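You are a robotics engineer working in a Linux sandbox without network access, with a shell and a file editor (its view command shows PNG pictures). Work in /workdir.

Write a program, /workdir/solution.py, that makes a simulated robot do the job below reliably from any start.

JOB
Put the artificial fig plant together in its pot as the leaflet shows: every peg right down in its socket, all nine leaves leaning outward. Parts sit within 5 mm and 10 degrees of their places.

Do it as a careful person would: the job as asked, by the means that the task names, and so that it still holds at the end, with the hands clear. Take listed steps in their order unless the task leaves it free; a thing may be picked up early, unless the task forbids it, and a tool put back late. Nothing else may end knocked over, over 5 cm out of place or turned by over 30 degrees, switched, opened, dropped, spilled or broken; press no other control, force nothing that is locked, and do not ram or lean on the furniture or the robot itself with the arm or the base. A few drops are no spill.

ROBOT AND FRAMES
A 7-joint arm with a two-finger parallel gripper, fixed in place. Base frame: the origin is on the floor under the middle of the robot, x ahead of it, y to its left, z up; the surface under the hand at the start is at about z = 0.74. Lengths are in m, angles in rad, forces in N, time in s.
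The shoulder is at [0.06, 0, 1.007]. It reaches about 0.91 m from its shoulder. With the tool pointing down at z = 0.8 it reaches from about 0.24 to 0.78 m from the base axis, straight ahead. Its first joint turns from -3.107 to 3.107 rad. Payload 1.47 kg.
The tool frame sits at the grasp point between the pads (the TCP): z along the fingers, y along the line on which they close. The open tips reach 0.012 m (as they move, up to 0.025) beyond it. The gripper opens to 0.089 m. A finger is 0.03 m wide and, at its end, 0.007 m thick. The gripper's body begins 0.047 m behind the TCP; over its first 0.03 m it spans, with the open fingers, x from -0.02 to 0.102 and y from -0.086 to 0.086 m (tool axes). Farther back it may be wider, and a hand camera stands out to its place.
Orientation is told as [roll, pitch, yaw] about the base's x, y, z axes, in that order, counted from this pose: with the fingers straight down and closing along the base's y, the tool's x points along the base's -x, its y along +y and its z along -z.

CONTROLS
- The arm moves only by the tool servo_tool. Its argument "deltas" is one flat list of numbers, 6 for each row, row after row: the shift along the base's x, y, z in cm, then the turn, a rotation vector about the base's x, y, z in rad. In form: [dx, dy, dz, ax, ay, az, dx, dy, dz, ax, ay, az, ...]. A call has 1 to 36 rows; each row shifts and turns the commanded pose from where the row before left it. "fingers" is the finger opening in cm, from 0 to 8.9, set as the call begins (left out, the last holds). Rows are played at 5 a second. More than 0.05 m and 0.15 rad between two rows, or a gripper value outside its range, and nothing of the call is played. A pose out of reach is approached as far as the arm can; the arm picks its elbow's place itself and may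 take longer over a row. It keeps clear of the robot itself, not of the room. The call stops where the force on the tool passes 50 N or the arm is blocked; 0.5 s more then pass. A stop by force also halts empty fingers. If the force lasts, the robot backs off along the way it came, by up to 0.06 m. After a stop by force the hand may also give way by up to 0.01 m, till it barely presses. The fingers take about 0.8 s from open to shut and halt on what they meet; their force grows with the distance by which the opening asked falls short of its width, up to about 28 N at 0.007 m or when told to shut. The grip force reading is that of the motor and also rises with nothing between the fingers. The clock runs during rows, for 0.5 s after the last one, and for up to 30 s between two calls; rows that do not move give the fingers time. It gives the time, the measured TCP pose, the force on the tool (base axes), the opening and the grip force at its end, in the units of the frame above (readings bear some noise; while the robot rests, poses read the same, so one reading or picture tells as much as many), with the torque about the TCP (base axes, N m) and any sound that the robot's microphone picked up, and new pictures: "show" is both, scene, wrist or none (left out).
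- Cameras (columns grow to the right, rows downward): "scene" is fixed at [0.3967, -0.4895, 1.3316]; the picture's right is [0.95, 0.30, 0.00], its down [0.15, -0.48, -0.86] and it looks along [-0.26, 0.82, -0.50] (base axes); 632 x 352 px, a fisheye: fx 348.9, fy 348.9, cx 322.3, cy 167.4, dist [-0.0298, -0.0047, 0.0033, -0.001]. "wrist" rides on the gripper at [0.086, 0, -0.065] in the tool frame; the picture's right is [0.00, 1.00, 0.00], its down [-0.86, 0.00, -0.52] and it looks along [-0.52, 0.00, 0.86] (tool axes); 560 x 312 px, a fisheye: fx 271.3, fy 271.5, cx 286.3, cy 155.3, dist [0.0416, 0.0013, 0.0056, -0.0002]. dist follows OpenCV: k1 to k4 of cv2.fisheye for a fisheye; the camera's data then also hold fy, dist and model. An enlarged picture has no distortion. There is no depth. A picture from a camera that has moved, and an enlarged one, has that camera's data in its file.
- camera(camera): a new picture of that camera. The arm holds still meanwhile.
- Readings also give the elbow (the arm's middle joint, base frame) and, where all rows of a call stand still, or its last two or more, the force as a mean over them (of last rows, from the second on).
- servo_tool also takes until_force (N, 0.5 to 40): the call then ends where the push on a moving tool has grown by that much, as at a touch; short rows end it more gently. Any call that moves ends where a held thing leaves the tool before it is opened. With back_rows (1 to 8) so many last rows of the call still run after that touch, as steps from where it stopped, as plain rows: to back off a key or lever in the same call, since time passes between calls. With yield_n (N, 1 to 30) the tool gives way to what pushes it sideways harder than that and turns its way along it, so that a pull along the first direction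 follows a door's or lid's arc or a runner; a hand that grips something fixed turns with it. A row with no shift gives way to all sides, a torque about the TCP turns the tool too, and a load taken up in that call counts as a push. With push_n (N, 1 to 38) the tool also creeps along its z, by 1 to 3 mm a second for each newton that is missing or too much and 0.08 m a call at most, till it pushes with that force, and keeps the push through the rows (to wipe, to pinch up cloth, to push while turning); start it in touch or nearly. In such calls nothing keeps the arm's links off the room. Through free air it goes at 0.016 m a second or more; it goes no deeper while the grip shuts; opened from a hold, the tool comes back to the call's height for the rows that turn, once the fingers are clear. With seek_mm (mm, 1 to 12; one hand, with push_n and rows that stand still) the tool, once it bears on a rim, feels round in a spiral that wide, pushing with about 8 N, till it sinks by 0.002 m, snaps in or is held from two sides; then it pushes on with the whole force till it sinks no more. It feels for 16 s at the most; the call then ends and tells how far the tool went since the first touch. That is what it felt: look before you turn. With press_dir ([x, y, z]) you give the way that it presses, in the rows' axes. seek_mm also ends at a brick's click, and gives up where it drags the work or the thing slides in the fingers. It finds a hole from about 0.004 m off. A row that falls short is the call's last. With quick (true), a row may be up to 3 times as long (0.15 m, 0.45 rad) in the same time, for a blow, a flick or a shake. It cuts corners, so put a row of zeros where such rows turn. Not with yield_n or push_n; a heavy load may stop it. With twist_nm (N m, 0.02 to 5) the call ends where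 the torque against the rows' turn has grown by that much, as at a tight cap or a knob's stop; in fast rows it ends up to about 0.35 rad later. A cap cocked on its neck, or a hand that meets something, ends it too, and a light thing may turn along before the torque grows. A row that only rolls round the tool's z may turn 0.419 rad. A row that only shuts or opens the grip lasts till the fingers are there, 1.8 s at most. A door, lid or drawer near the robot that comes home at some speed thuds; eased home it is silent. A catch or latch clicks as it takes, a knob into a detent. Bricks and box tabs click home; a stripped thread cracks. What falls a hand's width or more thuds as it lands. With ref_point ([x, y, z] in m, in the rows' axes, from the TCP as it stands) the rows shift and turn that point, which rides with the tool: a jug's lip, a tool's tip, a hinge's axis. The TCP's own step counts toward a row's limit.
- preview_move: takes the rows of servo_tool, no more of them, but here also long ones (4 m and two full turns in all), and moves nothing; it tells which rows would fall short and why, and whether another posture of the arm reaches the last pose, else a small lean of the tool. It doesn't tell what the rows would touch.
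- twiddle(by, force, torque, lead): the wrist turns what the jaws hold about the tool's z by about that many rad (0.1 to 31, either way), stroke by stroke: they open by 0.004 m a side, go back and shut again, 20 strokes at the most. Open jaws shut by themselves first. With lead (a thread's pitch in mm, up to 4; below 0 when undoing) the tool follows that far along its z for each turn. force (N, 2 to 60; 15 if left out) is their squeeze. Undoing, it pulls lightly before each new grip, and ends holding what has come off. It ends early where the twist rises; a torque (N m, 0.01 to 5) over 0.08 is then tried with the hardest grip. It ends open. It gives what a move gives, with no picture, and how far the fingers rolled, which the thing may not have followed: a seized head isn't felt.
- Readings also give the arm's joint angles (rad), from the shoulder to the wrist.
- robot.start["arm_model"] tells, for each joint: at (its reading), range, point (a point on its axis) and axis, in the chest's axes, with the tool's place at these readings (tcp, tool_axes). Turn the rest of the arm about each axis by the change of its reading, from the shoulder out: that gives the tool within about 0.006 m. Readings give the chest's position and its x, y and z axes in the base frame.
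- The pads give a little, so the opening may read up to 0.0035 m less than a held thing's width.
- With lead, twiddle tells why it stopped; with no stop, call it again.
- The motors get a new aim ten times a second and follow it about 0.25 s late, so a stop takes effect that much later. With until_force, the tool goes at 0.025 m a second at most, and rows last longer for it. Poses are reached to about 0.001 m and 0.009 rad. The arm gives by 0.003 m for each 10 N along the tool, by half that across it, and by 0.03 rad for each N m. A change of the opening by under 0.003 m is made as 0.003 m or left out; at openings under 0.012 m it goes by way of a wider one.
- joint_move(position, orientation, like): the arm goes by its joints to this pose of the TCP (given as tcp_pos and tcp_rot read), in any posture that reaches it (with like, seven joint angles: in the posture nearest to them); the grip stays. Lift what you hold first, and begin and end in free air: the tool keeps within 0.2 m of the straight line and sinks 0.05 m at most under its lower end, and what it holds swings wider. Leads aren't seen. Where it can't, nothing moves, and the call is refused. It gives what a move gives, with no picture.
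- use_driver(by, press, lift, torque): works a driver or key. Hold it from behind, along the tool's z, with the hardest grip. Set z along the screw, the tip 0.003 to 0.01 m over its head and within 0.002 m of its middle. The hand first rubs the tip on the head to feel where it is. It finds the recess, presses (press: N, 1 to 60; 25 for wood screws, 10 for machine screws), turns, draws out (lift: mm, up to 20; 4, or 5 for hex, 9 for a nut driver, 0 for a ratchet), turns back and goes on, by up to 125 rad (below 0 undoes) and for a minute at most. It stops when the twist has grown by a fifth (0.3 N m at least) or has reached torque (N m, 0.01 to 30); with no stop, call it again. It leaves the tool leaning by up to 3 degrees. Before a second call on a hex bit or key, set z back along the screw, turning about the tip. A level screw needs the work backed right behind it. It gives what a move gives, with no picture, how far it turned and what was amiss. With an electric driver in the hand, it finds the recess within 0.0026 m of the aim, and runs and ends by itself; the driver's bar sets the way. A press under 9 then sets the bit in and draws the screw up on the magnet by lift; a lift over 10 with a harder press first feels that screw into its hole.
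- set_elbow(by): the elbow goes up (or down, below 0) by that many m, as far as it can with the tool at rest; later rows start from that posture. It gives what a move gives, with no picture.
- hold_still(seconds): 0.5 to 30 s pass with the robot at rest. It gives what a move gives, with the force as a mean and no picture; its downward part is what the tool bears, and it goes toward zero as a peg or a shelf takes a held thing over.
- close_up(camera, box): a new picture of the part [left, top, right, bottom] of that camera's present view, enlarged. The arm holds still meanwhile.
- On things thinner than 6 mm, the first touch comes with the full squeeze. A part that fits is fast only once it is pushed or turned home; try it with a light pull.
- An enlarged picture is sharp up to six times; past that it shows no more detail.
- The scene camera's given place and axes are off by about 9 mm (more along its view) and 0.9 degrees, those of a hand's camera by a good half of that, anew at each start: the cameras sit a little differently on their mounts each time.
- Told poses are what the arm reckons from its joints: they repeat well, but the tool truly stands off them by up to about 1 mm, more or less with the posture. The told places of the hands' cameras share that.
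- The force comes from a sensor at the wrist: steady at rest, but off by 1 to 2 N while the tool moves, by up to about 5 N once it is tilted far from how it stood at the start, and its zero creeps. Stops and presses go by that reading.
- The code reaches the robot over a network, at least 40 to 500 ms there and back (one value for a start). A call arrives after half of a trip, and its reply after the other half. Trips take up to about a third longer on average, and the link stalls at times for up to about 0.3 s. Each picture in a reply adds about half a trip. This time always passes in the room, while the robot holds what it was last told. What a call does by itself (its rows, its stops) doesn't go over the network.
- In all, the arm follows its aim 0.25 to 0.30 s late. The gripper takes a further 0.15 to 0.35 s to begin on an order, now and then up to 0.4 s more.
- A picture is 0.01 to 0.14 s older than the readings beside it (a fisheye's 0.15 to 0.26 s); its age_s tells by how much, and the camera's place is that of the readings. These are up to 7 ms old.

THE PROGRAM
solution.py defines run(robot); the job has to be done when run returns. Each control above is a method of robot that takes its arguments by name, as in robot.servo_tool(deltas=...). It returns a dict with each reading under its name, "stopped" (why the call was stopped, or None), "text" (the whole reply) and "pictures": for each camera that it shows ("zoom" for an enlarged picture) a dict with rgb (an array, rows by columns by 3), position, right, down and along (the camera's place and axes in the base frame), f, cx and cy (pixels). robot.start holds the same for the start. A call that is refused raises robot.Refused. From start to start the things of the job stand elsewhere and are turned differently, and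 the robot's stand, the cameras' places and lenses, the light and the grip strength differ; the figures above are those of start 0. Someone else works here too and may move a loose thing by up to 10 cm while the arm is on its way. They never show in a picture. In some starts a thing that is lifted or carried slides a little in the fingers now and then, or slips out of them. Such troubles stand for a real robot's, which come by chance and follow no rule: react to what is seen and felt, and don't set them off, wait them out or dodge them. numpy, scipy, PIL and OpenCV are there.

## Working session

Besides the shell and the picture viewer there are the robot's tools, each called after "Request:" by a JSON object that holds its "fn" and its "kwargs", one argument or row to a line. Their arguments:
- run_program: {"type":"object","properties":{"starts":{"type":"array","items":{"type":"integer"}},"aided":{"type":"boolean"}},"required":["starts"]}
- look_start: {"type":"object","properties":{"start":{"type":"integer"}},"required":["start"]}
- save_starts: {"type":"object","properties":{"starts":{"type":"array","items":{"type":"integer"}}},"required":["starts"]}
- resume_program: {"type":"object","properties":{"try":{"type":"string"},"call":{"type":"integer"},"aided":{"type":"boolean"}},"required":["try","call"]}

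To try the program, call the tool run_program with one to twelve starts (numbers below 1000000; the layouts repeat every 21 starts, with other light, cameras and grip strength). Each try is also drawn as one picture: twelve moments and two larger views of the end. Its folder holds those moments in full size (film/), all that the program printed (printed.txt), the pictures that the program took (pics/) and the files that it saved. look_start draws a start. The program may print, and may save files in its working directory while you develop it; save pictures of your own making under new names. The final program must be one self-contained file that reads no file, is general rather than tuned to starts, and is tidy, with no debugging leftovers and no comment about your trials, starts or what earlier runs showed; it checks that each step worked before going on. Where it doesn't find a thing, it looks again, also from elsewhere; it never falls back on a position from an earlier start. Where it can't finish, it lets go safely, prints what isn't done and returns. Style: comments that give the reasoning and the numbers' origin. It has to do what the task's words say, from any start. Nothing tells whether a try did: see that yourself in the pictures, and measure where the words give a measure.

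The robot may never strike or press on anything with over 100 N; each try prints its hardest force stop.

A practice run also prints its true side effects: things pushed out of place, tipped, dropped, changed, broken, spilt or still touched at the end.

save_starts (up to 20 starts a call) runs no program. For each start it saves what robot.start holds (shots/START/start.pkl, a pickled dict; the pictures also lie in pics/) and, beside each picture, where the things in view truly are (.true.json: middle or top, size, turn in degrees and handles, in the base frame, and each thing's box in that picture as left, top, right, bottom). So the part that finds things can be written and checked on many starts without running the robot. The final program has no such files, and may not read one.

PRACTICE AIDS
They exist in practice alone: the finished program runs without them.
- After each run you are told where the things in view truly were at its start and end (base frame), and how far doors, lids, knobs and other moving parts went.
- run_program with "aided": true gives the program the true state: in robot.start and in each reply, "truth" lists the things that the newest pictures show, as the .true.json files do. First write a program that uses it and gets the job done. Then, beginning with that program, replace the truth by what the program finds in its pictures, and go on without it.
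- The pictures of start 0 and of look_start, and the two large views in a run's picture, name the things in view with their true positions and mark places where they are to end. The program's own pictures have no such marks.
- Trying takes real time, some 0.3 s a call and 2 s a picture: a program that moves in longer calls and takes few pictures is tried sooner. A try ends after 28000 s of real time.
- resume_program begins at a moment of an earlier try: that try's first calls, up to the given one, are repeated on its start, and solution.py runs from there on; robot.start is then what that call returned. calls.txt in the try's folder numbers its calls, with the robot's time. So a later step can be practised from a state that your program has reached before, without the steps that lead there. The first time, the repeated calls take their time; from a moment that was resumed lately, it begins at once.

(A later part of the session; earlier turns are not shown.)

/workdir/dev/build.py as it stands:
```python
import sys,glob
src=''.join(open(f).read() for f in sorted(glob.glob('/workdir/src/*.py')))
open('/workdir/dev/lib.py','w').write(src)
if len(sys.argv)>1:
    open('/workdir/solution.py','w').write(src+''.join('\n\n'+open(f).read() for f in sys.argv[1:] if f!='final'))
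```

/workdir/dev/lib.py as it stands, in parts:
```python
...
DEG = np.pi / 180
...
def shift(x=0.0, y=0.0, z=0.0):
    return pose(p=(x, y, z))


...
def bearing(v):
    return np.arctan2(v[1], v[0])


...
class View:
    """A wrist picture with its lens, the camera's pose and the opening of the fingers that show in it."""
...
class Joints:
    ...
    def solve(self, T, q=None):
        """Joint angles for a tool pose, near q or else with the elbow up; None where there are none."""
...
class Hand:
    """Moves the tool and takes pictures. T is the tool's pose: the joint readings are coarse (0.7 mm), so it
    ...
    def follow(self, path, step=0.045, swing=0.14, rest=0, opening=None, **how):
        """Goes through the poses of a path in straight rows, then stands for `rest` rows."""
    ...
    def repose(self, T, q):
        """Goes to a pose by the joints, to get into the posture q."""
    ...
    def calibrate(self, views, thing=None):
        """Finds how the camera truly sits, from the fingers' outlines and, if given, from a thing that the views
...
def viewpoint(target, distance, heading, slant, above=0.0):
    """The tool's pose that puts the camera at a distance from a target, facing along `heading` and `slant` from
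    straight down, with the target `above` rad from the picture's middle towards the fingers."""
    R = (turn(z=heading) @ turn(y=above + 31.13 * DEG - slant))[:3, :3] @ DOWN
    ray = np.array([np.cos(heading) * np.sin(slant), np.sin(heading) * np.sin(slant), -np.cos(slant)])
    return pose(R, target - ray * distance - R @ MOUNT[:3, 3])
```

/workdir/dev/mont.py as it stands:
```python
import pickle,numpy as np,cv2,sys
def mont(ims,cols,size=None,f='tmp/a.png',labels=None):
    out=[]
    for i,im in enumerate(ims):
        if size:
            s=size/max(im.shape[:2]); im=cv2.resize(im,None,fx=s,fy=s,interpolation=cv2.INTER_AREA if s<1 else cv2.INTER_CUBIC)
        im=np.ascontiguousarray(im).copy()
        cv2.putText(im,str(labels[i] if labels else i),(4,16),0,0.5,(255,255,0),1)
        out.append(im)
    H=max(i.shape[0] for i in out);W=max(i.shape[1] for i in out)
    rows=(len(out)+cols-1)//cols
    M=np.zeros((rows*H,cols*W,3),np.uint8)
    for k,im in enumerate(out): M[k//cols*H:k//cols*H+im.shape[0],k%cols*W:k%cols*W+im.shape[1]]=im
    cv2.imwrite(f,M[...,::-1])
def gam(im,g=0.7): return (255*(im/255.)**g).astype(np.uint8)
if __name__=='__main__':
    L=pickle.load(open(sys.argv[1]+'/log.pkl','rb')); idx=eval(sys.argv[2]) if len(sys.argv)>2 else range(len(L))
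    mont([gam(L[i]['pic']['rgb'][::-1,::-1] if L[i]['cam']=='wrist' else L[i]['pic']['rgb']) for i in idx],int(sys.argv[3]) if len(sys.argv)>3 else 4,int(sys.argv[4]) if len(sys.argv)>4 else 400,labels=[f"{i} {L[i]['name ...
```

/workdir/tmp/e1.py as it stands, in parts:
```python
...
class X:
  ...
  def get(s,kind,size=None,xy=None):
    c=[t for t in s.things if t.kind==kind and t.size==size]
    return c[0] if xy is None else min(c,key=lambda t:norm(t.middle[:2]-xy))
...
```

View /workdir/tmp/a.png

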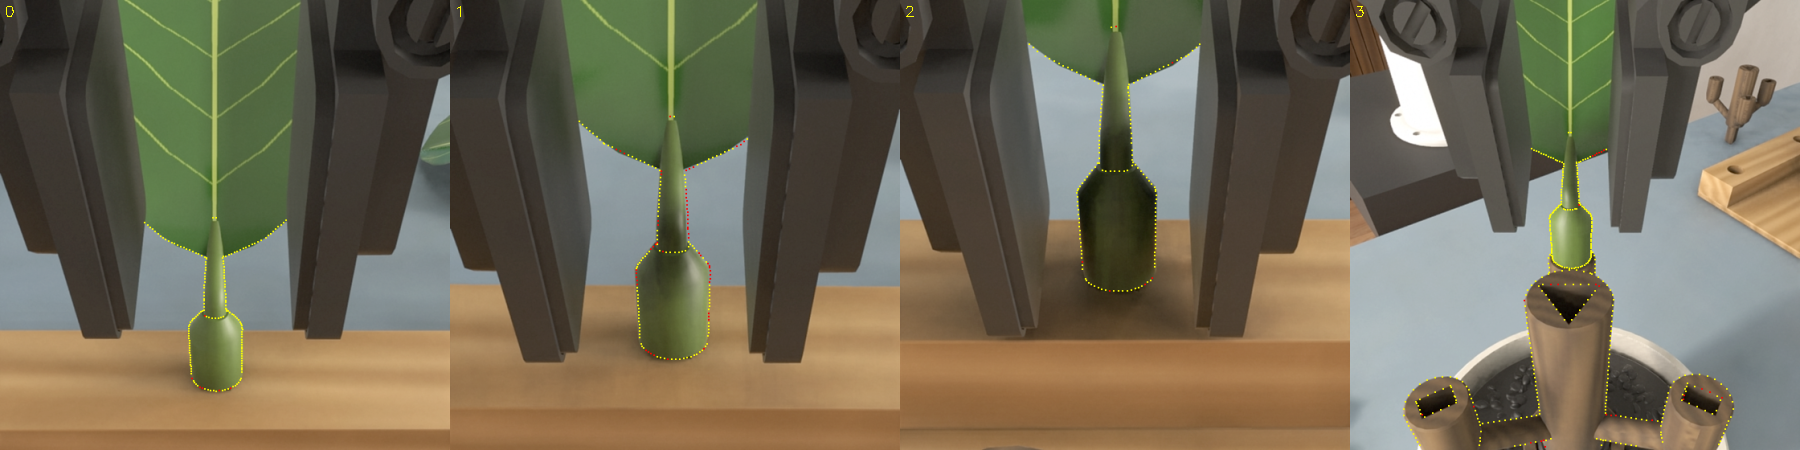

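```bash
cd /workdir; cat > tmp/e2.py <<'E'
def run(robot):
    h=Hand(robot); h.calibrate([View(robot.start['pictures']['wrist'],robot.start['width'],np.eye(4))])
    pot=[t for t in robot.start['truth'] if 'pot' in t['name']]; az0=bearing(pot[0]['centre']) if pot else bearing(h.T[:3,3])
    out=[]; truth={}; first=True
    for r,z,sg,azs in((0.42,1.07,1,np.arange(-70,75,20)),(0.62,1.13,-1,np.arange(60,-65,-20))):
        for k,a in enumerate(az0+azs*DEG):
            T=viewpoint(np.array([r*np.cos(a),r*np.sin(a),z]),0,a+sg*np.pi/2,12*DEG)
            if k==0:
                Tu=shift(z=0.06)@T
                if not h.repose(Tu,h.joints.solve(Tu)): print('repose failed')
            if not h.follow([T],rest=1,opening=0.0): print('short',h.reply['text'])
            rep=robot.camera(camera='wrist'); P=rep['pictures']['wrist']; out.append(P)
            for t in rep.get('truth') or []: truth[t['name'],tuple(t['centre'])]=t
    pickle.dump(dict(pics=out,truth=list(truth.values()),error=h.error,start={k:v for k,v in robot.start.items()}),open('survey.pkl','wb'))
E
python3 dev/build.py dev/aid.py tmp/e2.py
```

```text
(no output)
```

Request:
{"fn": "run_program", "kwargs": {
  "starts": [21,22,23,24,25,26,27,28,29,30],
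  "aided": true
}}

```text
start 21: the program ran to its end; ended at 34 s after 32 calls; force stops 0; side effects: none; picture: runs/010_start21/film.png
truly, at the start (base frame, m): white plant pot middle [0.506, -0.116, 0.784], turned 167.0 degrees; gravel bed middle [0.31, -0.133, 0.748], turned 79.0 degrees; long trunk piece middle [0.354, 0.009, 0.782], turned -137.0 degrees; large plastic leaf middle [0.626, 0.038, 0.744], turned 125.0 degrees; large plastic leaf middle [0.588, 0.196, 0.747], turned -172.0 degrees; large plastic leaf middle [0.541, 0.312, 0.757], turned 175.0 degrees; medium trunk piece middle [0.42, 0.269, 0.782], turned -133.0 degrees; medium plastic leaf middle [0.548, -0.247, 0.744], turned -15.0 degrees; medium plastic leaf middle [0.509, -0.441, 0.8], turned 1.0 degrees; medium plastic leaf middle [0.591, -0.553, 0.744], turned 87.0 degrees; short trunk piece middle [0.386, 0.406, 0.774], turned 125.0 degrees; small plastic leaf middle [0.338, -0.224, 0.744], turned 15.0 degrees; small plastic leaf middle [0.372, -0.411, 0.797], turned 1.0 degrees; small plastic leaf middle [0.413, -0.538, 0.747], turned -70.0 degrees; plastic bud middle [0.348, -0.54, 0.784], turned -89.0 degrees; stem holder middle [0.419, -0.443, 0.753], turned -89.0 degrees
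truly, at the end (base frame, m): white plant pot middle [0.506, -0.116, 0.784], turned 167.0 degrees; gravel bed middle [0.31, -0.133, 0.748], turned 79.0 degrees; long trunk piece middle [0.354, 0.009, 0.782], turned -137.0 degrees; large plastic leaf middle [0.626, 0.038, 0.744], turned 125.0 degrees; large plastic leaf middle [0.588, 0.196, 0.747], turned -172.0 degrees; large plastic leaf middle [0.541, 0.312, 0.757], turned 175.0 degrees; medium trunk piece middle [0.42, 0.269, 0.782], turned -133.0 degrees; medium plastic leaf middle [0.548, -0.247, 0.744], turned -15.0 degrees; medium plastic leaf middle [0.509, -0.441, 0.8], turned 1.0 degrees; medium plastic leaf middle [0.591, -0.553, 0.744], turned 87.0 degrees; short trunk piece middle [0.386, 0.406, 0.774], turned 125.0 degrees; small plastic leaf middle [0.338, -0.224, 0.744], turned 15.0 degrees; small plastic leaf middle [0.372, -0.411, 0.797], turned 1.0 degrees; small plastic leaf middle [0.413, -0.538, 0.747], turned -70.0 degrees; plastic bud middle [0.348, -0.54, 0.784], turned -89.0 degrees; stem holder middle [0.419, -0.443, 0.753], turned -89.0 degrees

start 22: the program ran to its end; ended at 38 s after 32 calls; force stops 0; side effects: none; picture: runs/010_start22/film.png
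truly, at the start (base frame, m): white plant pot middle [0.496, -0.13, 0.784], turned -95.0 degrees; gravel bed middle [0.309, -0.127, 0.748], turned -119.0 degrees; long trunk piece middle [0.361, 0.007, 0.782], turned -101.0 degrees; large plastic leaf middle [0.602, 0.092, 0.744], turned 68.0 degrees; large plastic leaf middle [0.527, 0.243, 0.797], turned 0.0 degrees; large plastic leaf middle [0.608, 0.386, 0.744], turned -26.0 degrees; medium trunk piece middle [0.274, 0.224, 0.777], turned 17.0 degrees; medium plastic leaf middle [0.551, -0.346, 0.8], turned 0.0 degrees; medium plastic leaf middle [0.551, -0.426, 0.8], turned 0.0 degrees; medium plastic leaf middle [0.551, -0.506, 0.8], turned 0.0 degrees; short trunk piece middle [0.375, 0.238, 0.778], turned 153.0 degrees; small plastic leaf middle [0.394, -0.254, 0.744], turned -24.0 degrees; small plastic leaf middle [0.293, -0.345, 0.744], turned 45.0 degrees; small plastic leaf middle [0.391, -0.471, 0.759], turned -4.0 degrees; plastic bud middle [0.388, -0.522, 0.784], turned -90.0 degrees; stem holder middle [0.422, 0.243, 0.753], turned -90.0 degrees
truly, at the end (base frame, m): white plant pot middle [0.496, -0.13, 0.784], turned -95.0 degrees; gravel bed middle [0.309, -0.127, 0.748], turned -119.0 degrees; long trunk piece middle [0.361, 0.007, 0.782], turned -101.0 degrees; large plastic leaf middle [0.602, 0.092, 0.744], turned 68.0 degrees; large plastic leaf middle [0.527, 0.243, 0.797], turned 0.0 degrees; large plastic leaf middle [0.608, 0.386, 0.744], turned -26.0 degrees; medium trunk piece middle [0.274, 0.224, 0.777], turned 17.0 degrees; medium plastic leaf middle [0.551, -0.346, 0.8], turned 0.0 degrees; medium plastic leaf middle [0.551, -0.426, 0.8], turned 0.0 degrees; medium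 plastic leaf middle [0.551, -0.506, 0.8], turned 0.0 degrees; short trunk piece middle [0.375, 0.238, 0.778], turned 153.0 degrees; small plastic leaf middle [0.394, -0.254, 0.744], turned -24.0 degrees; small plastic leaf middle [0.293, -0.345, 0.744], turned 45.0 degrees; small plastic leaf middle [0.391, -0.471, 0.759], turned -4.0 degrees; plastic bud middle [0.388, -0.522, 0.784], turned -90.0 degrees

start 23: the program ran to its end; ended at 35 s after 32 calls; force stops 0; side effects: none; picture: runs/010_start23/film.png
truly, at the start (base frame, m): white plant pot middle [0.557, -0.1, 0.784], turned -37.0 degrees; gravel bed middle [0.37, -0.151, 0.748], turned -68.0 degrees; long trunk piece middle [0.326, 0.362, 0.782], turned 170.0 degrees; large plastic leaf middle [0.686, 0.078, 0.744], turned -155.0 degrees; large plastic leaf middle [0.638, 0.269, 0.797], turned -18.0 degrees; large plastic leaf middle [0.706, 0.366, 0.747], turned -18.0 degrees; medium trunk piece middle [0.462, 0.099, 0.777], turned 128.0 degrees; medium plastic leaf middle [0.604, -0.294, 0.757], turned -113.0 degrees; medium plastic leaf middle [0.601, -0.4, 0.8], turned -2.0 degrees; medium plastic leaf middle [0.638, -0.521, 0.747], turned -12.0 degrees; short trunk piece middle [0.533, 0.419, 0.778], turned 157.0 degrees; small plastic leaf middle [0.509, -0.259, 0.747], turned 26.0 degrees; small plastic leaf middle [0.33, -0.331, 0.744], turned 95.0 degrees; small plastic leaf middle [0.455, -0.396, 0.758], turned -169.0 degrees; plastic bud middle [0.435, -0.491, 0.784], turned -92.0 degrees; stem holder middle [0.511, -0.397, 0.753], turned -92.0 degrees
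truly, at the end (base frame, m): white plant pot middle [0.557, -0.1, 0.784], turned -37.0 degrees; gravel bed middle [0.37, -0.151, 0.748], turned -68.0 degrees; long trunk piece middle [0.326, 0.362, 0.782], turned 170.0 degrees; large plastic leaf middle [0.686, 0.078, 0.744], turned -155.0 degrees; large plastic leaf middle [0.638, 0.269, 0.797], turned -18.0 degrees; large plastic leaf middle [0.706, 0.366, 0.747], turned -18.0 degrees; medium trunk piece middle [0.462, 0.099, 0.777], turned 128.0 degrees; medium plastic leaf middle [0.604, -0.294, 0.757], turned -113.0 degrees; medium plastic leaf middle [0.601, -0.4, 0.8], turned -2.0 degrees; medium plastic leaf middle [0.638, -0.521, 0.747], turned -12.0 degrees; short trunk piece middle [0.533, 0.419, 0.778], turned 157.0 degrees; small plastic leaf middle [0.509, -0.259, 0.747], turned 26.0 degrees; small plastic leaf middle [0.33, -0.331, 0.744], turned 95.0 degrees; small plastic leaf middle [0.455, -0.396, 0.758], turned -169.0 degrees; plastic bud middle [0.435, -0.491, 0.784], turned -92.0 degrees

start 24: the program crashed; ended at 20 s after 17 calls; force stops 0; side effects: none; picture: runs/010_start24/film.png
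truly, at the start (base frame, m): white plant pot middle [0.383, 0.42, 0.784], turned -128.0 degrees; gravel bed middle [0.239, 0.335, 0.748], turned 108.0 degrees; long trunk piece middle [0.123, 0.415, 0.782], turned -168.0 degrees; large plastic leaf middle [0.449, 0.658, 0.744], turned 69.0 degrees; large plastic leaf middle [0.195, 0.697, 0.797], turned 45.0 degrees; large plastic leaf middle [0.065, 0.743, 0.744], turned -132.0 degrees; medium trunk piece middle [0.264, 0.497, 0.756], turned 89.0 degrees; medium plastic leaf middle [0.53, 0.406, 0.747], turned 57.0 degrees; medium plastic leaf middle [0.584, 0.319, 0.8], turned 56.0 degrees; medium plastic leaf middle [0.749, 0.129, 0.744], turned 21.0 degrees; short trunk piece middle [0.299, 0.444, 0.764], turned 129.0 degrees; small plastic leaf middle [0.345, 0.215, 0.744], turned 141.0 degrees; small plastic leaf middle [0.523, 0.247, 0.749], turned -15.0 degrees; small plastic leaf middle [0.612, 0.186, 0.747], turned -22.0 degrees; plastic bud middle [0.572, 0.131, 0.784], turned -34.0 degrees; stem holder middle [0.533, 0.245, 0.753], turned -34.0 degrees
truly, at the end (base frame, m): white plant pot middle [0.383, 0.42, 0.784], turned -128.0 degrees; gravel bed middle [0.239, 0.335, 0.748], turned 108.0 degrees; long trunk piece middle [0.123, 0.415, 0.782], turned -168.0 degrees; large plastic leaf middle [0.449, 0.658, 0.744], turned 69.0 degrees; large plastic leaf middle [0.195, 0.697, 0.797], turned 45.0 degrees; large plastic leaf middle [0.065, 0.743, 0.744], turned -132.0 degrees; medium trunk piece middle [0.264, 0.497, 0.756], turned 89.0 degrees; medium plastic leaf middle [0.53, 0.406, 0.747], turned 57.0 degrees; medium plastic leaf middle [0.584, 0.319, 0.8], turned 56.0 degrees; medium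 plastic leaf middle [0.749, 0.129, 0.744], turned 21.0 degrees; short trunk piece middle [0.299, 0.444, 0.764], turned 129.0 degrees; small plastic leaf middle [0.345, 0.215, 0.744], turned 141.0 degrees; small plastic leaf middle [0.523, 0.247, 0.749], turned -15.0 degrees; small plastic leaf middle [0.612, 0.186, 0.747], turned -22.0 degrees; plastic bud middle [0.572, 0.131, 0.784], turned -34.0 degrees; stem holder middle [0.12, 0.622, 0.753], turned -45.0 degrees
short time: 18.5
tcp_pos: [-0.0546, 0.4143, 0.9805]
tcp_rot: [0.002, 0.339, 3.128]
wrist_force: [0.1, 0.0, 0.6]
moment: [0.0, 0.04, 0.0]
width: 0.0
grip_force: 18.1
joint angles: [1.997, -0.035, 0.002, 2.044, -0.316, 1.297, 2.124]
elbow: [0.042, 0.0381, 1.302]
out of reach, approached as far as the arm can: row 3 (row 3: the arm would meet the robot's body; short by 0.024 m and 0.052 rad)
joints allow a turn about the tool's z of: [0.873, -5.061]
chest position: [0.0001, -0.0001, 1.0069]
chest axes: [[1.0, 0.0001, 0.0], [-0.0001, 1.0, 0.0], [0.0, 0.0, 1.0]]
short time: 20.2
tcp_pos: [-0.0731, 0.4076, 0.9804]
tcp_rot: [0.002, 0.333, -3.107]
wrist_force: [-0.1, 0.0, -0.1]
moment: [0.0, 0.0, 0.01]
width: 0.0
grip_force: 17.7
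joint angles: [2.803, -0.056, -0.745, 2.049, -0.349, 1.304, 2.149]
elbow: [0.051, 0.0409, 1.302]
out of reach, approached as far as the arm can: row 1 (row 1: the arm would meet the robot's body; short by 0.021 m and 0.052 rad)
joints allow a turn about the tool's z of: [0.698, -5.236]
chest position: [0.0001, -0.0001, 1.0069]
chest axes: [[1.0, 0.0, 0.0], [0.0, 1.0, 0.0], [0.0, 0.0, 1.0]]
Traceback (most recent call last):
  File "solution.py", line 760, in run
    if not h.repose(Tu,h.joints.solve(Tu)): print('repose failed')
           ~~~~~~~~^^^^^^^^^^^^^^^^^^^^^^^
  File "solution.py", line 674, in repose
    like=q.tolist()), T)
         ^^^^^^^^
AttributeError: 'NoneType' object has no attribute 'tolist'

start 25: the program ran to its end; ended at 40 s after 32 calls; force stops 0; side effects: none; picture: runs/010_start25/film.png
truly, at the start (base frame, m): white plant pot middle [0.545, 0.135, 0.784], turned 37.0 degrees; gravel bed middle [0.553, -0.032, 0.748], turned 91.0 degrees; long trunk piece middle [0.37, 0.052, 0.782], turned -136.0 degrees; large plastic leaf middle [0.585, 0.266, 0.797], turned 2.0 degrees; large plastic leaf middle [0.582, 0.354, 0.797], turned 2.0 degrees; large plastic leaf middle [0.575, 0.547, 0.744], turned 144.0 degrees; medium trunk piece middle [0.754, 0.403, 0.777], turned 169.0 degrees; medium plastic leaf middle [0.615, -0.138, 0.744], turned -160.0 degrees; medium plastic leaf middle [0.554, -0.283, 0.8], turned -6.0 degrees; medium plastic leaf middle [0.545, -0.362, 0.8], turned -6.0 degrees; short trunk piece middle [0.337, 0.61, 0.764], turned 130.0 degrees; small plastic leaf middle [0.472, -0.09, 0.744], turned 6.0 degrees; small plastic leaf middle [0.527, -0.21, 0.759], turned 9.0 degrees; small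 plastic leaf middle [0.415, -0.299, 0.797], turned -6.0 degrees; plastic bud middle [0.381, -0.36, 0.784], turned -96.0 degrees; stem holder middle [0.464, -0.273, 0.753], turned -96.0 degrees
truly, at the end (base frame, m): white plant pot middle [0.545, 0.135, 0.784], turned 37.0 degrees; gravel bed middle [0.553, -0.032, 0.748], turned 91.0 degrees; long trunk piece middle [0.37, 0.052, 0.782], turned -136.0 degrees; large plastic leaf middle [0.585, 0.266, 0.797], turned 2.0 degrees; large plastic leaf middle [0.582, 0.354, 0.797], turned 2.0 degrees; large plastic leaf middle [0.575, 0.547, 0.744], turned 144.0 degrees; medium trunk piece middle [0.754, 0.403, 0.777], turned 169.0 degrees; medium plastic leaf middle [0.615, -0.138, 0.744], turned -160.0 degrees; medium plastic leaf middle [0.554, -0.283, 0.8], turned -6.0 degrees; medium plastic leaf middle [0.545, -0.362, 0.8], turned -6.0 degrees; short trunk piece middle [0.337, 0.61, 0.764], turned 130.0 degrees; small plastic leaf middle [0.472, -0.09, 0.744], turned 6.0 degrees; small plastic leaf middle [0.527, -0.21, 0.759], turned 9.0 degrees; small plastic leaf middle [0.415, -0.299, 0.797], turned -6.0 degrees; plastic bud middle [0.381, -0.36, 0.784], turned -96.0 degrees; stem holder middle [0.464, -0.273, 0.753], turned -96.0 degrees

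start 26: the program crashed; ended at 21 s after 17 calls; force stops 0; side effects: none; picture: runs/010_start26/film.png
truly, at the start (base frame, m): white plant pot middle [0.445, 0.41, 0.784], turned -30.0 degrees; gravel bed middle [0.305, 0.322, 0.748], turned 8.0 degrees; long trunk piece middle [-0.054, 0.586, 0.782], turned 112.0 degrees; large plastic leaf middle [0.347, 0.561, 0.744], turned 157.0 degrees; large plastic leaf middle [0.192, 0.75, 0.797], turned 45.0 degrees; large plastic leaf middle [0.13, 0.812, 0.797], turned 45.0 degrees; medium trunk piece middle [0.059, 0.438, 0.777], turned 97.0 degrees; medium plastic leaf middle [0.604, 0.337, 0.8], turned 42.0 degrees; medium plastic leaf middle [0.657, 0.277, 0.8], turned 42.0 degrees; medium plastic leaf middle [0.71, 0.217, 0.8], turned 42.0 degrees; short trunk piece middle [0.014, 0.73, 0.778], turned -27.0 degrees; small plastic leaf middle [0.443, 0.26, 0.747], turned -7.0 degrees; small plastic leaf middle [0.485, 0.115, 0.745], turned -20.0 degrees; small plastic leaf middle [0.629, 0.18, 0.749], turned -53.0 degrees; plastic bud middle [0.599, 0.097, 0.784], turned -48.0 degrees; stem holder middle [0.59, 0.217, 0.753], turned -48.0 degrees
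truly, at the end (base frame, m): white plant pot middle [0.445, 0.41, 0.784], turned -30.0 degrees; gravel bed middle [0.305, 0.322, 0.748], turned 8.0 degrees; long trunk piece middle [-0.054, 0.586, 0.782], turned 112.0 degrees; large plastic leaf middle [0.347, 0.561, 0.744], turned 157.0 degrees; large plastic leaf middle [0.192, 0.75, 0.797], turned 45.0 degrees; large plastic leaf middle [0.13, 0.812, 0.797], turned 45.0 degrees; medium trunk piece middle [0.059, 0.438, 0.777], turned 97.0 degrees; medium plastic leaf middle [0.604, 0.337, 0.8], turned 42.0 degrees; medium plastic leaf middle [0.657, 0.277, 0.8], turned 42.0 degrees; medium plastic leaf middle [0.71, 0.217, 0.8], turned 42.0 degrees; short trunk piece middle [0.014, 0.73, 0.778], turned -27.0 degrees; small plastic leaf middle [0.443, 0.26, 0.747], turned -7.0 degrees; small plastic leaf middle [0.485, 0.115, 0.745], turned -20.0 degrees; small plastic leaf middle [0.629, 0.18, 0.749], turned -53.0 degrees; plastic bud middle [0.599, 0.097, 0.784], turned -48.0 degrees; stem holder middle [0.117, 0.675, 0.753], turned -45.0 degrees
short time: 19.6
tcp_pos: [-0.0549, 0.417, 0.9802]
tcp_rot: [0.002, 0.337, 3.131]
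wrist_force: [0.5, -0.4, 0.0]
moment: [0.07, 0.06, 0.03]
width: 0.0
grip_force: 20.7
joint angles: [2.19, -0.026, -0.192, 2.033, -0.321, 1.299, 2.122]
elbow: [0.0431, 0.0408, 1.3008]
out of reach, approached as far as the arm can: row 4 (row 4: the arm would meet the robot's body; short by 0.024 m and 0.052 rad)
joints allow a turn about the tool's z of: [0.873, -5.061]
chest position: [-0.0, -0.0001, 1.007]
chest axes: [[1.0, 0.0001, 0.0], [-0.0001, 1.0, 0.0], [0.0, 0.0, 1.0]]
short time: 20.5
tcp_pos: [-0.0544, 0.4169, 0.9803]
tcp_rot: [0.002, 0.337, 3.129]
wrist_force: [0.4, -0.3, 0.2]
moment: [0.05, 0.06, 0.02]
width: 0.0
grip_force: 21.1
joint angles: [2.189, -0.028, -0.192, 2.035, -0.319, 1.297, 2.122]
elbow: [0.0431, 0.0408, 1.3008]
out of reach, approached as far as the arm can: row 1 (row 1: the arm would meet the robot's body; short by 0.043 m and 0.105 rad)
joints allow a turn about the tool's z of: [0.873, -5.061]
chest position: [-0.0, -0.0001, 1.007]
chest axes: [[1.0, 0.0, 0.0], [0.0, 1.0, 0.0], [0.0, 0.0, 1.0]]
Traceback (most recent call last):
  File "solution.py", line 760, in run
    if not h.repose(Tu,h.joints.solve(Tu)): print('repose failed')
           ~~~~~~~~^^^^^^^^^^^^^^^^^^^^^^^
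  File "solution.py", line 674, in repose
    like=q.tolist()), T)
         ^^^^^^^^
AttributeError: 'NoneType' object has no attribute 'tolist'

start 27: the program ran to its end; ended at 44 s after 32 calls; force stops 0; side effects: none; picture: runs/010_start27/film.png
truly, at the start (base frame, m): white plant pot middle [0.55, -0.06, 0.784], turned -92.0 degrees; gravel bed middle [0.407, -0.06, 0.748], turned 157.0 degrees; long trunk piece middle [0.388, 0.425, 0.782], turned -109.0 degrees; large plastic leaf middle [0.657, 0.121, 0.744], turned -78.0 degrees; large plastic leaf middle [0.581, 0.255, 0.797], turned 0.0 degrees; large plastic leaf middle [0.728, 0.412, 0.744], turned -5.0 degrees; medium trunk piece middle [0.456, 0.23, 0.782], turned 72.0 degrees; medium plastic leaf middle [0.612, -0.249, 0.752], turned -76.0 degrees; medium plastic leaf middle [0.586, -0.335, 0.754], turned 148.0 degrees; medium plastic leaf middle [0.585, -0.468, 0.753], turned 156.0 degrees; short trunk piece middle [0.393, 0.064, 0.774], turned 93.0 degrees; small plastic leaf middle [0.383, -0.24, 0.744], turned 15.0 degrees; small plastic leaf middle [0.31, -0.309, 0.744], turned 114.0 degrees; small plastic leaf middle [0.488, -0.371, 0.797], turned -4.0 degrees; plastic bud middle [0.458, -0.433, 0.784], turned -94.0 degrees; stem holder middle [0.537, -0.342, 0.753], turned -94.0 degrees
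truly, at the end (base frame, m): white plant pot middle [0.55, -0.06, 0.784], turned -92.0 degrees; gravel bed middle [0.407, -0.06, 0.748], turned 157.0 degrees; long trunk piece middle [0.388, 0.425, 0.782], turned -109.0 degrees; large plastic leaf middle [0.657, 0.121, 0.744], turned -78.0 degrees; large plastic leaf middle [0.581, 0.255, 0.797], turned 0.0 degrees; large plastic leaf middle [0.728, 0.412, 0.744], turned -5.0 degrees; medium trunk piece middle [0.456, 0.23, 0.782], turned 72.0 degrees; medium plastic leaf middle [0.612, -0.249, 0.752], turned -76.0 degrees; medium plastic leaf middle [0.586, -0.335, 0.754], turned 148.0 degrees; medium plastic leaf middle [0.585, -0.468, 0.753], turned 156.0 degrees; short trunk piece middle [0.393, 0.064, 0.774], turned 93.0 degrees; small plastic leaf middle [0.383, -0.24, 0.744], turned 15.0 degrees; small plastic leaf middle [0.31, -0.309, 0.744], turned 114.0 degrees; small plastic leaf middle [0.488, -0.371, 0.797], turned -4.0 degrees; plastic bud middle [0.458, -0.433, 0.784], turned -94.0 degrees

start 28: the program ran to its end; ended at 33 s after 32 calls; force stops 0; side effects: none; picture: runs/010_start28/film.png
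truly, at the start (base frame, m): white plant pot middle [0.505, 0.089, 0.784], turned -78.0 degrees; gravel bed middle [0.672, 0.077, 0.748], turned -102.0 degrees; long trunk piece middle [0.359, 0.187, 0.782], turned -132.0 degrees; large plastic leaf middle [0.619, 0.257, 0.749], turned -23.0 degrees; large plastic leaf middle [0.692, 0.357, 0.797], turned -14.0 degrees; large plastic leaf middle [0.679, 0.501, 0.744], turned 147.0 degrees; medium trunk piece middle [0.571, 0.409, 0.782], turned -106.0 degrees; medium plastic leaf middle [0.574, -0.129, 0.744], turned 132.0 degrees; medium plastic leaf middle [0.598, -0.281, 0.747], turned 26.0 degrees; medium plastic leaf middle [0.571, -0.422, 0.744], turned -137.0 degrees; short trunk piece middle [0.327, 0.313, 0.774], turned -112.0 degrees; small plastic leaf middle [0.467, -0.092, 0.754], turned 77.0 degrees; small plastic leaf middle [0.422, -0.236, 0.797], turned 2.0 degrees; small plastic leaf middle [0.324, -0.3, 0.744], turned -98.0 degrees; plastic bud middle [0.4, -0.365, 0.784], turned -88.0 degrees; stem holder middle [0.47, -0.267, 0.753], turned -88.0 degrees
truly, at the end (base frame, m): white plant pot middle [0.505, 0.089, 0.784], turned -78.0 degrees; gravel bed middle [0.672, 0.077, 0.748], turned -102.0 degrees; long trunk piece middle [0.359, 0.187, 0.782], turned -132.0 degrees; large plastic leaf middle [0.619, 0.257, 0.749], turned -23.0 degrees; large plastic leaf middle [0.692, 0.357, 0.797], turned -14.0 degrees; large plastic leaf middle [0.679, 0.501, 0.744], turned 147.0 degrees; medium trunk piece middle [0.571, 0.409, 0.782], turned -106.0 degrees; medium plastic leaf middle [0.574, -0.129, 0.744], turned 132.0 degrees; medium plastic leaf middle [0.598, -0.281, 0.747], turned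 26.0 degrees; medium plastic leaf middle [0.571, -0.422, 0.744], turned -137.0 degrees; short trunk piece middle [0.327, 0.313, 0.774], turned -112.0 degrees; small plastic leaf middle [0.467, -0.092, 0.754], turned 77.0 degrees; small plastic leaf middle [0.422, -0.236, 0.797], turned 2.0 degrees; small plastic leaf middle [0.324, -0.3, 0.744], turned -98.0 degrees; plastic bud middle [0.4, -0.365, 0.784], turned -88.0 degrees; stem holder middle [0.47, -0.267, 0.753], turned -88.0 degrees

start 29: the program ran to its end; ended at 41 s after 32 calls; force stops 0; side effects: none; picture: runs/010_start29/film.png
truly, at the start (base frame, m): white plant pot middle [0.521, 0.091, 0.784], turned 23.0 degrees; gravel bed middle [0.324, 0.067, 0.748], turned -57.0 degrees; long trunk piece middle [0.299, 0.19, 0.782], turned 16.0 degrees; large plastic leaf middle [0.595, 0.233, 0.744], turned 177.0 degrees; large plastic leaf middle [0.531, 0.355, 0.797], turned 0.0 degrees; large plastic leaf middle [0.7, 0.425, 0.744], turned -9.0 degrees; medium trunk piece middle [0.398, 0.561, 0.778], turned 41.0 degrees; medium plastic leaf middle [0.556, -0.176, 0.8], turned 7.0 degrees; medium plastic leaf middle [0.565, -0.255, 0.8], turned 7.0 degrees; medium plastic leaf middle [0.574, -0.335, 0.8], turned 7.0 degrees; short trunk piece middle [0.277, 0.504, 0.774], turned -65.0 degrees; small plastic leaf middle [0.242, -0.114, 0.737], turned -130.0 degrees; small plastic leaf middle [0.391, -0.2, 0.759], turned 11.0 degrees; small plastic leaf middle [0.271, -0.31, 0.744], turned 100.0 degrees; plastic bud middle [0.414, -0.369, 0.784], turned -83.0 degrees; stem holder middle [0.425, 0.355, 0.753], turned -90.0 degrees
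truly, at the end (base frame, m): white plant pot middle [0.521, 0.091, 0.784], turned 23.0 degrees; gravel bed middle [0.324, 0.067, 0.748], turned -57.0 degrees; long trunk piece middle [0.299, 0.19, 0.782], turned 16.0 degrees; large plastic leaf middle [0.595, 0.233, 0.744], turned 177.0 degrees; large plastic leaf middle [0.531, 0.355, 0.797], turned 0.0 degrees; large plastic leaf middle [0.7, 0.425, 0.744], turned -9.0 degrees; medium trunk piece middle [0.398, 0.561, 0.778], turned 41.0 degrees; medium plastic leaf middle [0.556, -0.176, 0.8], turned 7.0 degrees; medium plastic leaf middle [0.565, -0.255, 0.8], turned 7.0 degrees; medium plastic leaf middle [0.574, -0.335, 0.8], turned 7.0 degrees; short trunk piece middle [0.277, 0.504, 0.774], turned -65.0 degrees; small plastic leaf middle [0.242, -0.114, 0.737], turned -130.0 degrees; small plastic leaf middle [0.391, -0.2, 0.759], turned 11.0 degrees; small plastic leaf middle [0.271, -0.31, 0.744], turned 100.0 degrees; plastic bud middle [0.414, -0.369, 0.784], turned -83.0 degrees; stem holder middle [0.475, -0.266, 0.753], turned -83.0 degrees

start 30: the program ran to its end; ended at 34 s after 32 calls; force stops 0; side effects: none; picture: runs/010_start30/film.png
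truly, at the start (base frame, m): white plant pot middle [0.469, 0.013, 0.784], turned 82.0 degrees; gravel bed middle [0.296, -0.035, 0.748], turned -146.0 degrees; long trunk piece middle [0.286, 0.127, 0.782], turned -140.0 degrees; large plastic leaf middle [0.474, 0.147, 0.748], turned -171.0 degrees; large plastic leaf middle [0.531, 0.255, 0.797], turned 0.0 degrees; large plastic leaf middle [0.495, 0.458, 0.744], turned 30.0 degrees; medium trunk piece middle [0.327, 0.455, 0.777], turned 103.0 degrees; medium plastic leaf middle [0.53, -0.189, 0.744], turned -115.0 degrees; medium plastic leaf middle [0.552, -0.312, 0.744], turned -33.0 degrees; medium plastic leaf middle [0.573, -0.483, 0.744], turned -92.0 degrees; short trunk piece middle [0.258, 0.276, 0.774], turned 78.0 degrees; small plastic leaf middle [0.285, -0.191, 0.746], turned -101.0 degrees; small plastic leaf middle [0.402, -0.305, 0.761], turned -64.0 degrees; small plastic leaf middle [0.369, -0.407, 0.759], turned -57.0 degrees; plastic bud middle [0.273, -0.413, 0.784], turned -99.0 degrees; stem holder middle [0.36, -0.329, 0.753], turned -99.0 degrees
truly, at the end (base frame, m): white plant pot middle [0.469, 0.013, 0.784], turned 82.0 degrees; gravel bed middle [0.296, -0.035, 0.748], turned -146.0 degrees; long trunk piece middle [0.286, 0.127, 0.782], turned -140.0 degrees; large plastic leaf middle [0.474, 0.147, 0.748], turned -171.0 degrees; large plastic leaf middle [0.531, 0.255, 0.797], turned 0.0 degrees; large plastic leaf middle [0.495, 0.458, 0.744], turned 30.0 degrees; medium trunk piece middle [0.327, 0.455, 0.777], turned 103.0 degrees; medium plastic leaf middle [0.53, -0.189, 0.744], turned -115.0 degrees; medium plastic leaf middle [0.552, -0.312, 0.744], turned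 -33.0 degrees; medium plastic leaf middle [0.573, -0.483, 0.744], turned -92.0 degrees; short trunk piece middle [0.258, 0.276, 0.774], turned 78.0 degrees; small plastic leaf middle [0.285, -0.191, 0.746], turned -101.0 degrees; small plastic leaf middle [0.402, -0.305, 0.761], turned -64.0 degrees; small plastic leaf middle [0.369, -0.407, 0.759], turned -57.0 degrees; plastic bud middle [0.273, -0.413, 0.784], turned -99.0 degrees; stem holder middle [0.36, -0.329, 0.753], turned -99.0 degrees
```

```bash
cd /workdir; python3 -c "
import sys,pickle,cv2; sys.path.insert(0,'dev')
from mont import *
for i in range(20):
    s=pickle.load(open(f'shots/{i}/start.pkl','rb')); print(i,s['pictures']['scene']['position'],end='; ')
import glob
fs=sorted(glob.glob('runs/010_start24/film/*')); print(len(fs))
mont([cv2.imread(f)[...,::-1] for f in (fs[0],fs[-3],fs[-2],fs[-1])]+[pickle.load(open(f'shots/{i}/start.pkl','rb'))['pictures']['scene']['rgb'] for i in (3,5)],3,600)"
```

```text
0 [ 0.3967 -0.4895  1.3316]; 1 [ 0.2252 -0.6398  1.3329]; 2 [0.2216 0.4878 1.4939]; 3 [0.3967 0.6411 1.4889]; 4 [0.2222 0.494  1.4875]; 5 [0.0545 0.5058 1.4881]; 6 [ 0.3945 -0.6433  1.3282]; 7 [0.396  0.4889 1.3331]; 8 [ 0.4056 -0.6412  1.3312]; 9 [ 0.4012 -0.6472  1.485 ]; 10 [0.3964 0.4967 1.4856]; 11 [ 0.0476 -0.6402  1.4896]; 12 [0.2247 0.6382 1.3362]; 13 [0.3989 0.6466 1.4857]; 14 [ 0.3986 -0.638   1.4937]; 15 [0.2245 0.6474 1.4869]; 16 [ 0.3956 -0.6436  1.3284]; 17 [0.0491 0.4892 1.4907]; 18 [0.216  0.643  1.4892]; 19 [ 0.4033 -0.6407  1.49  ]; 12
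```

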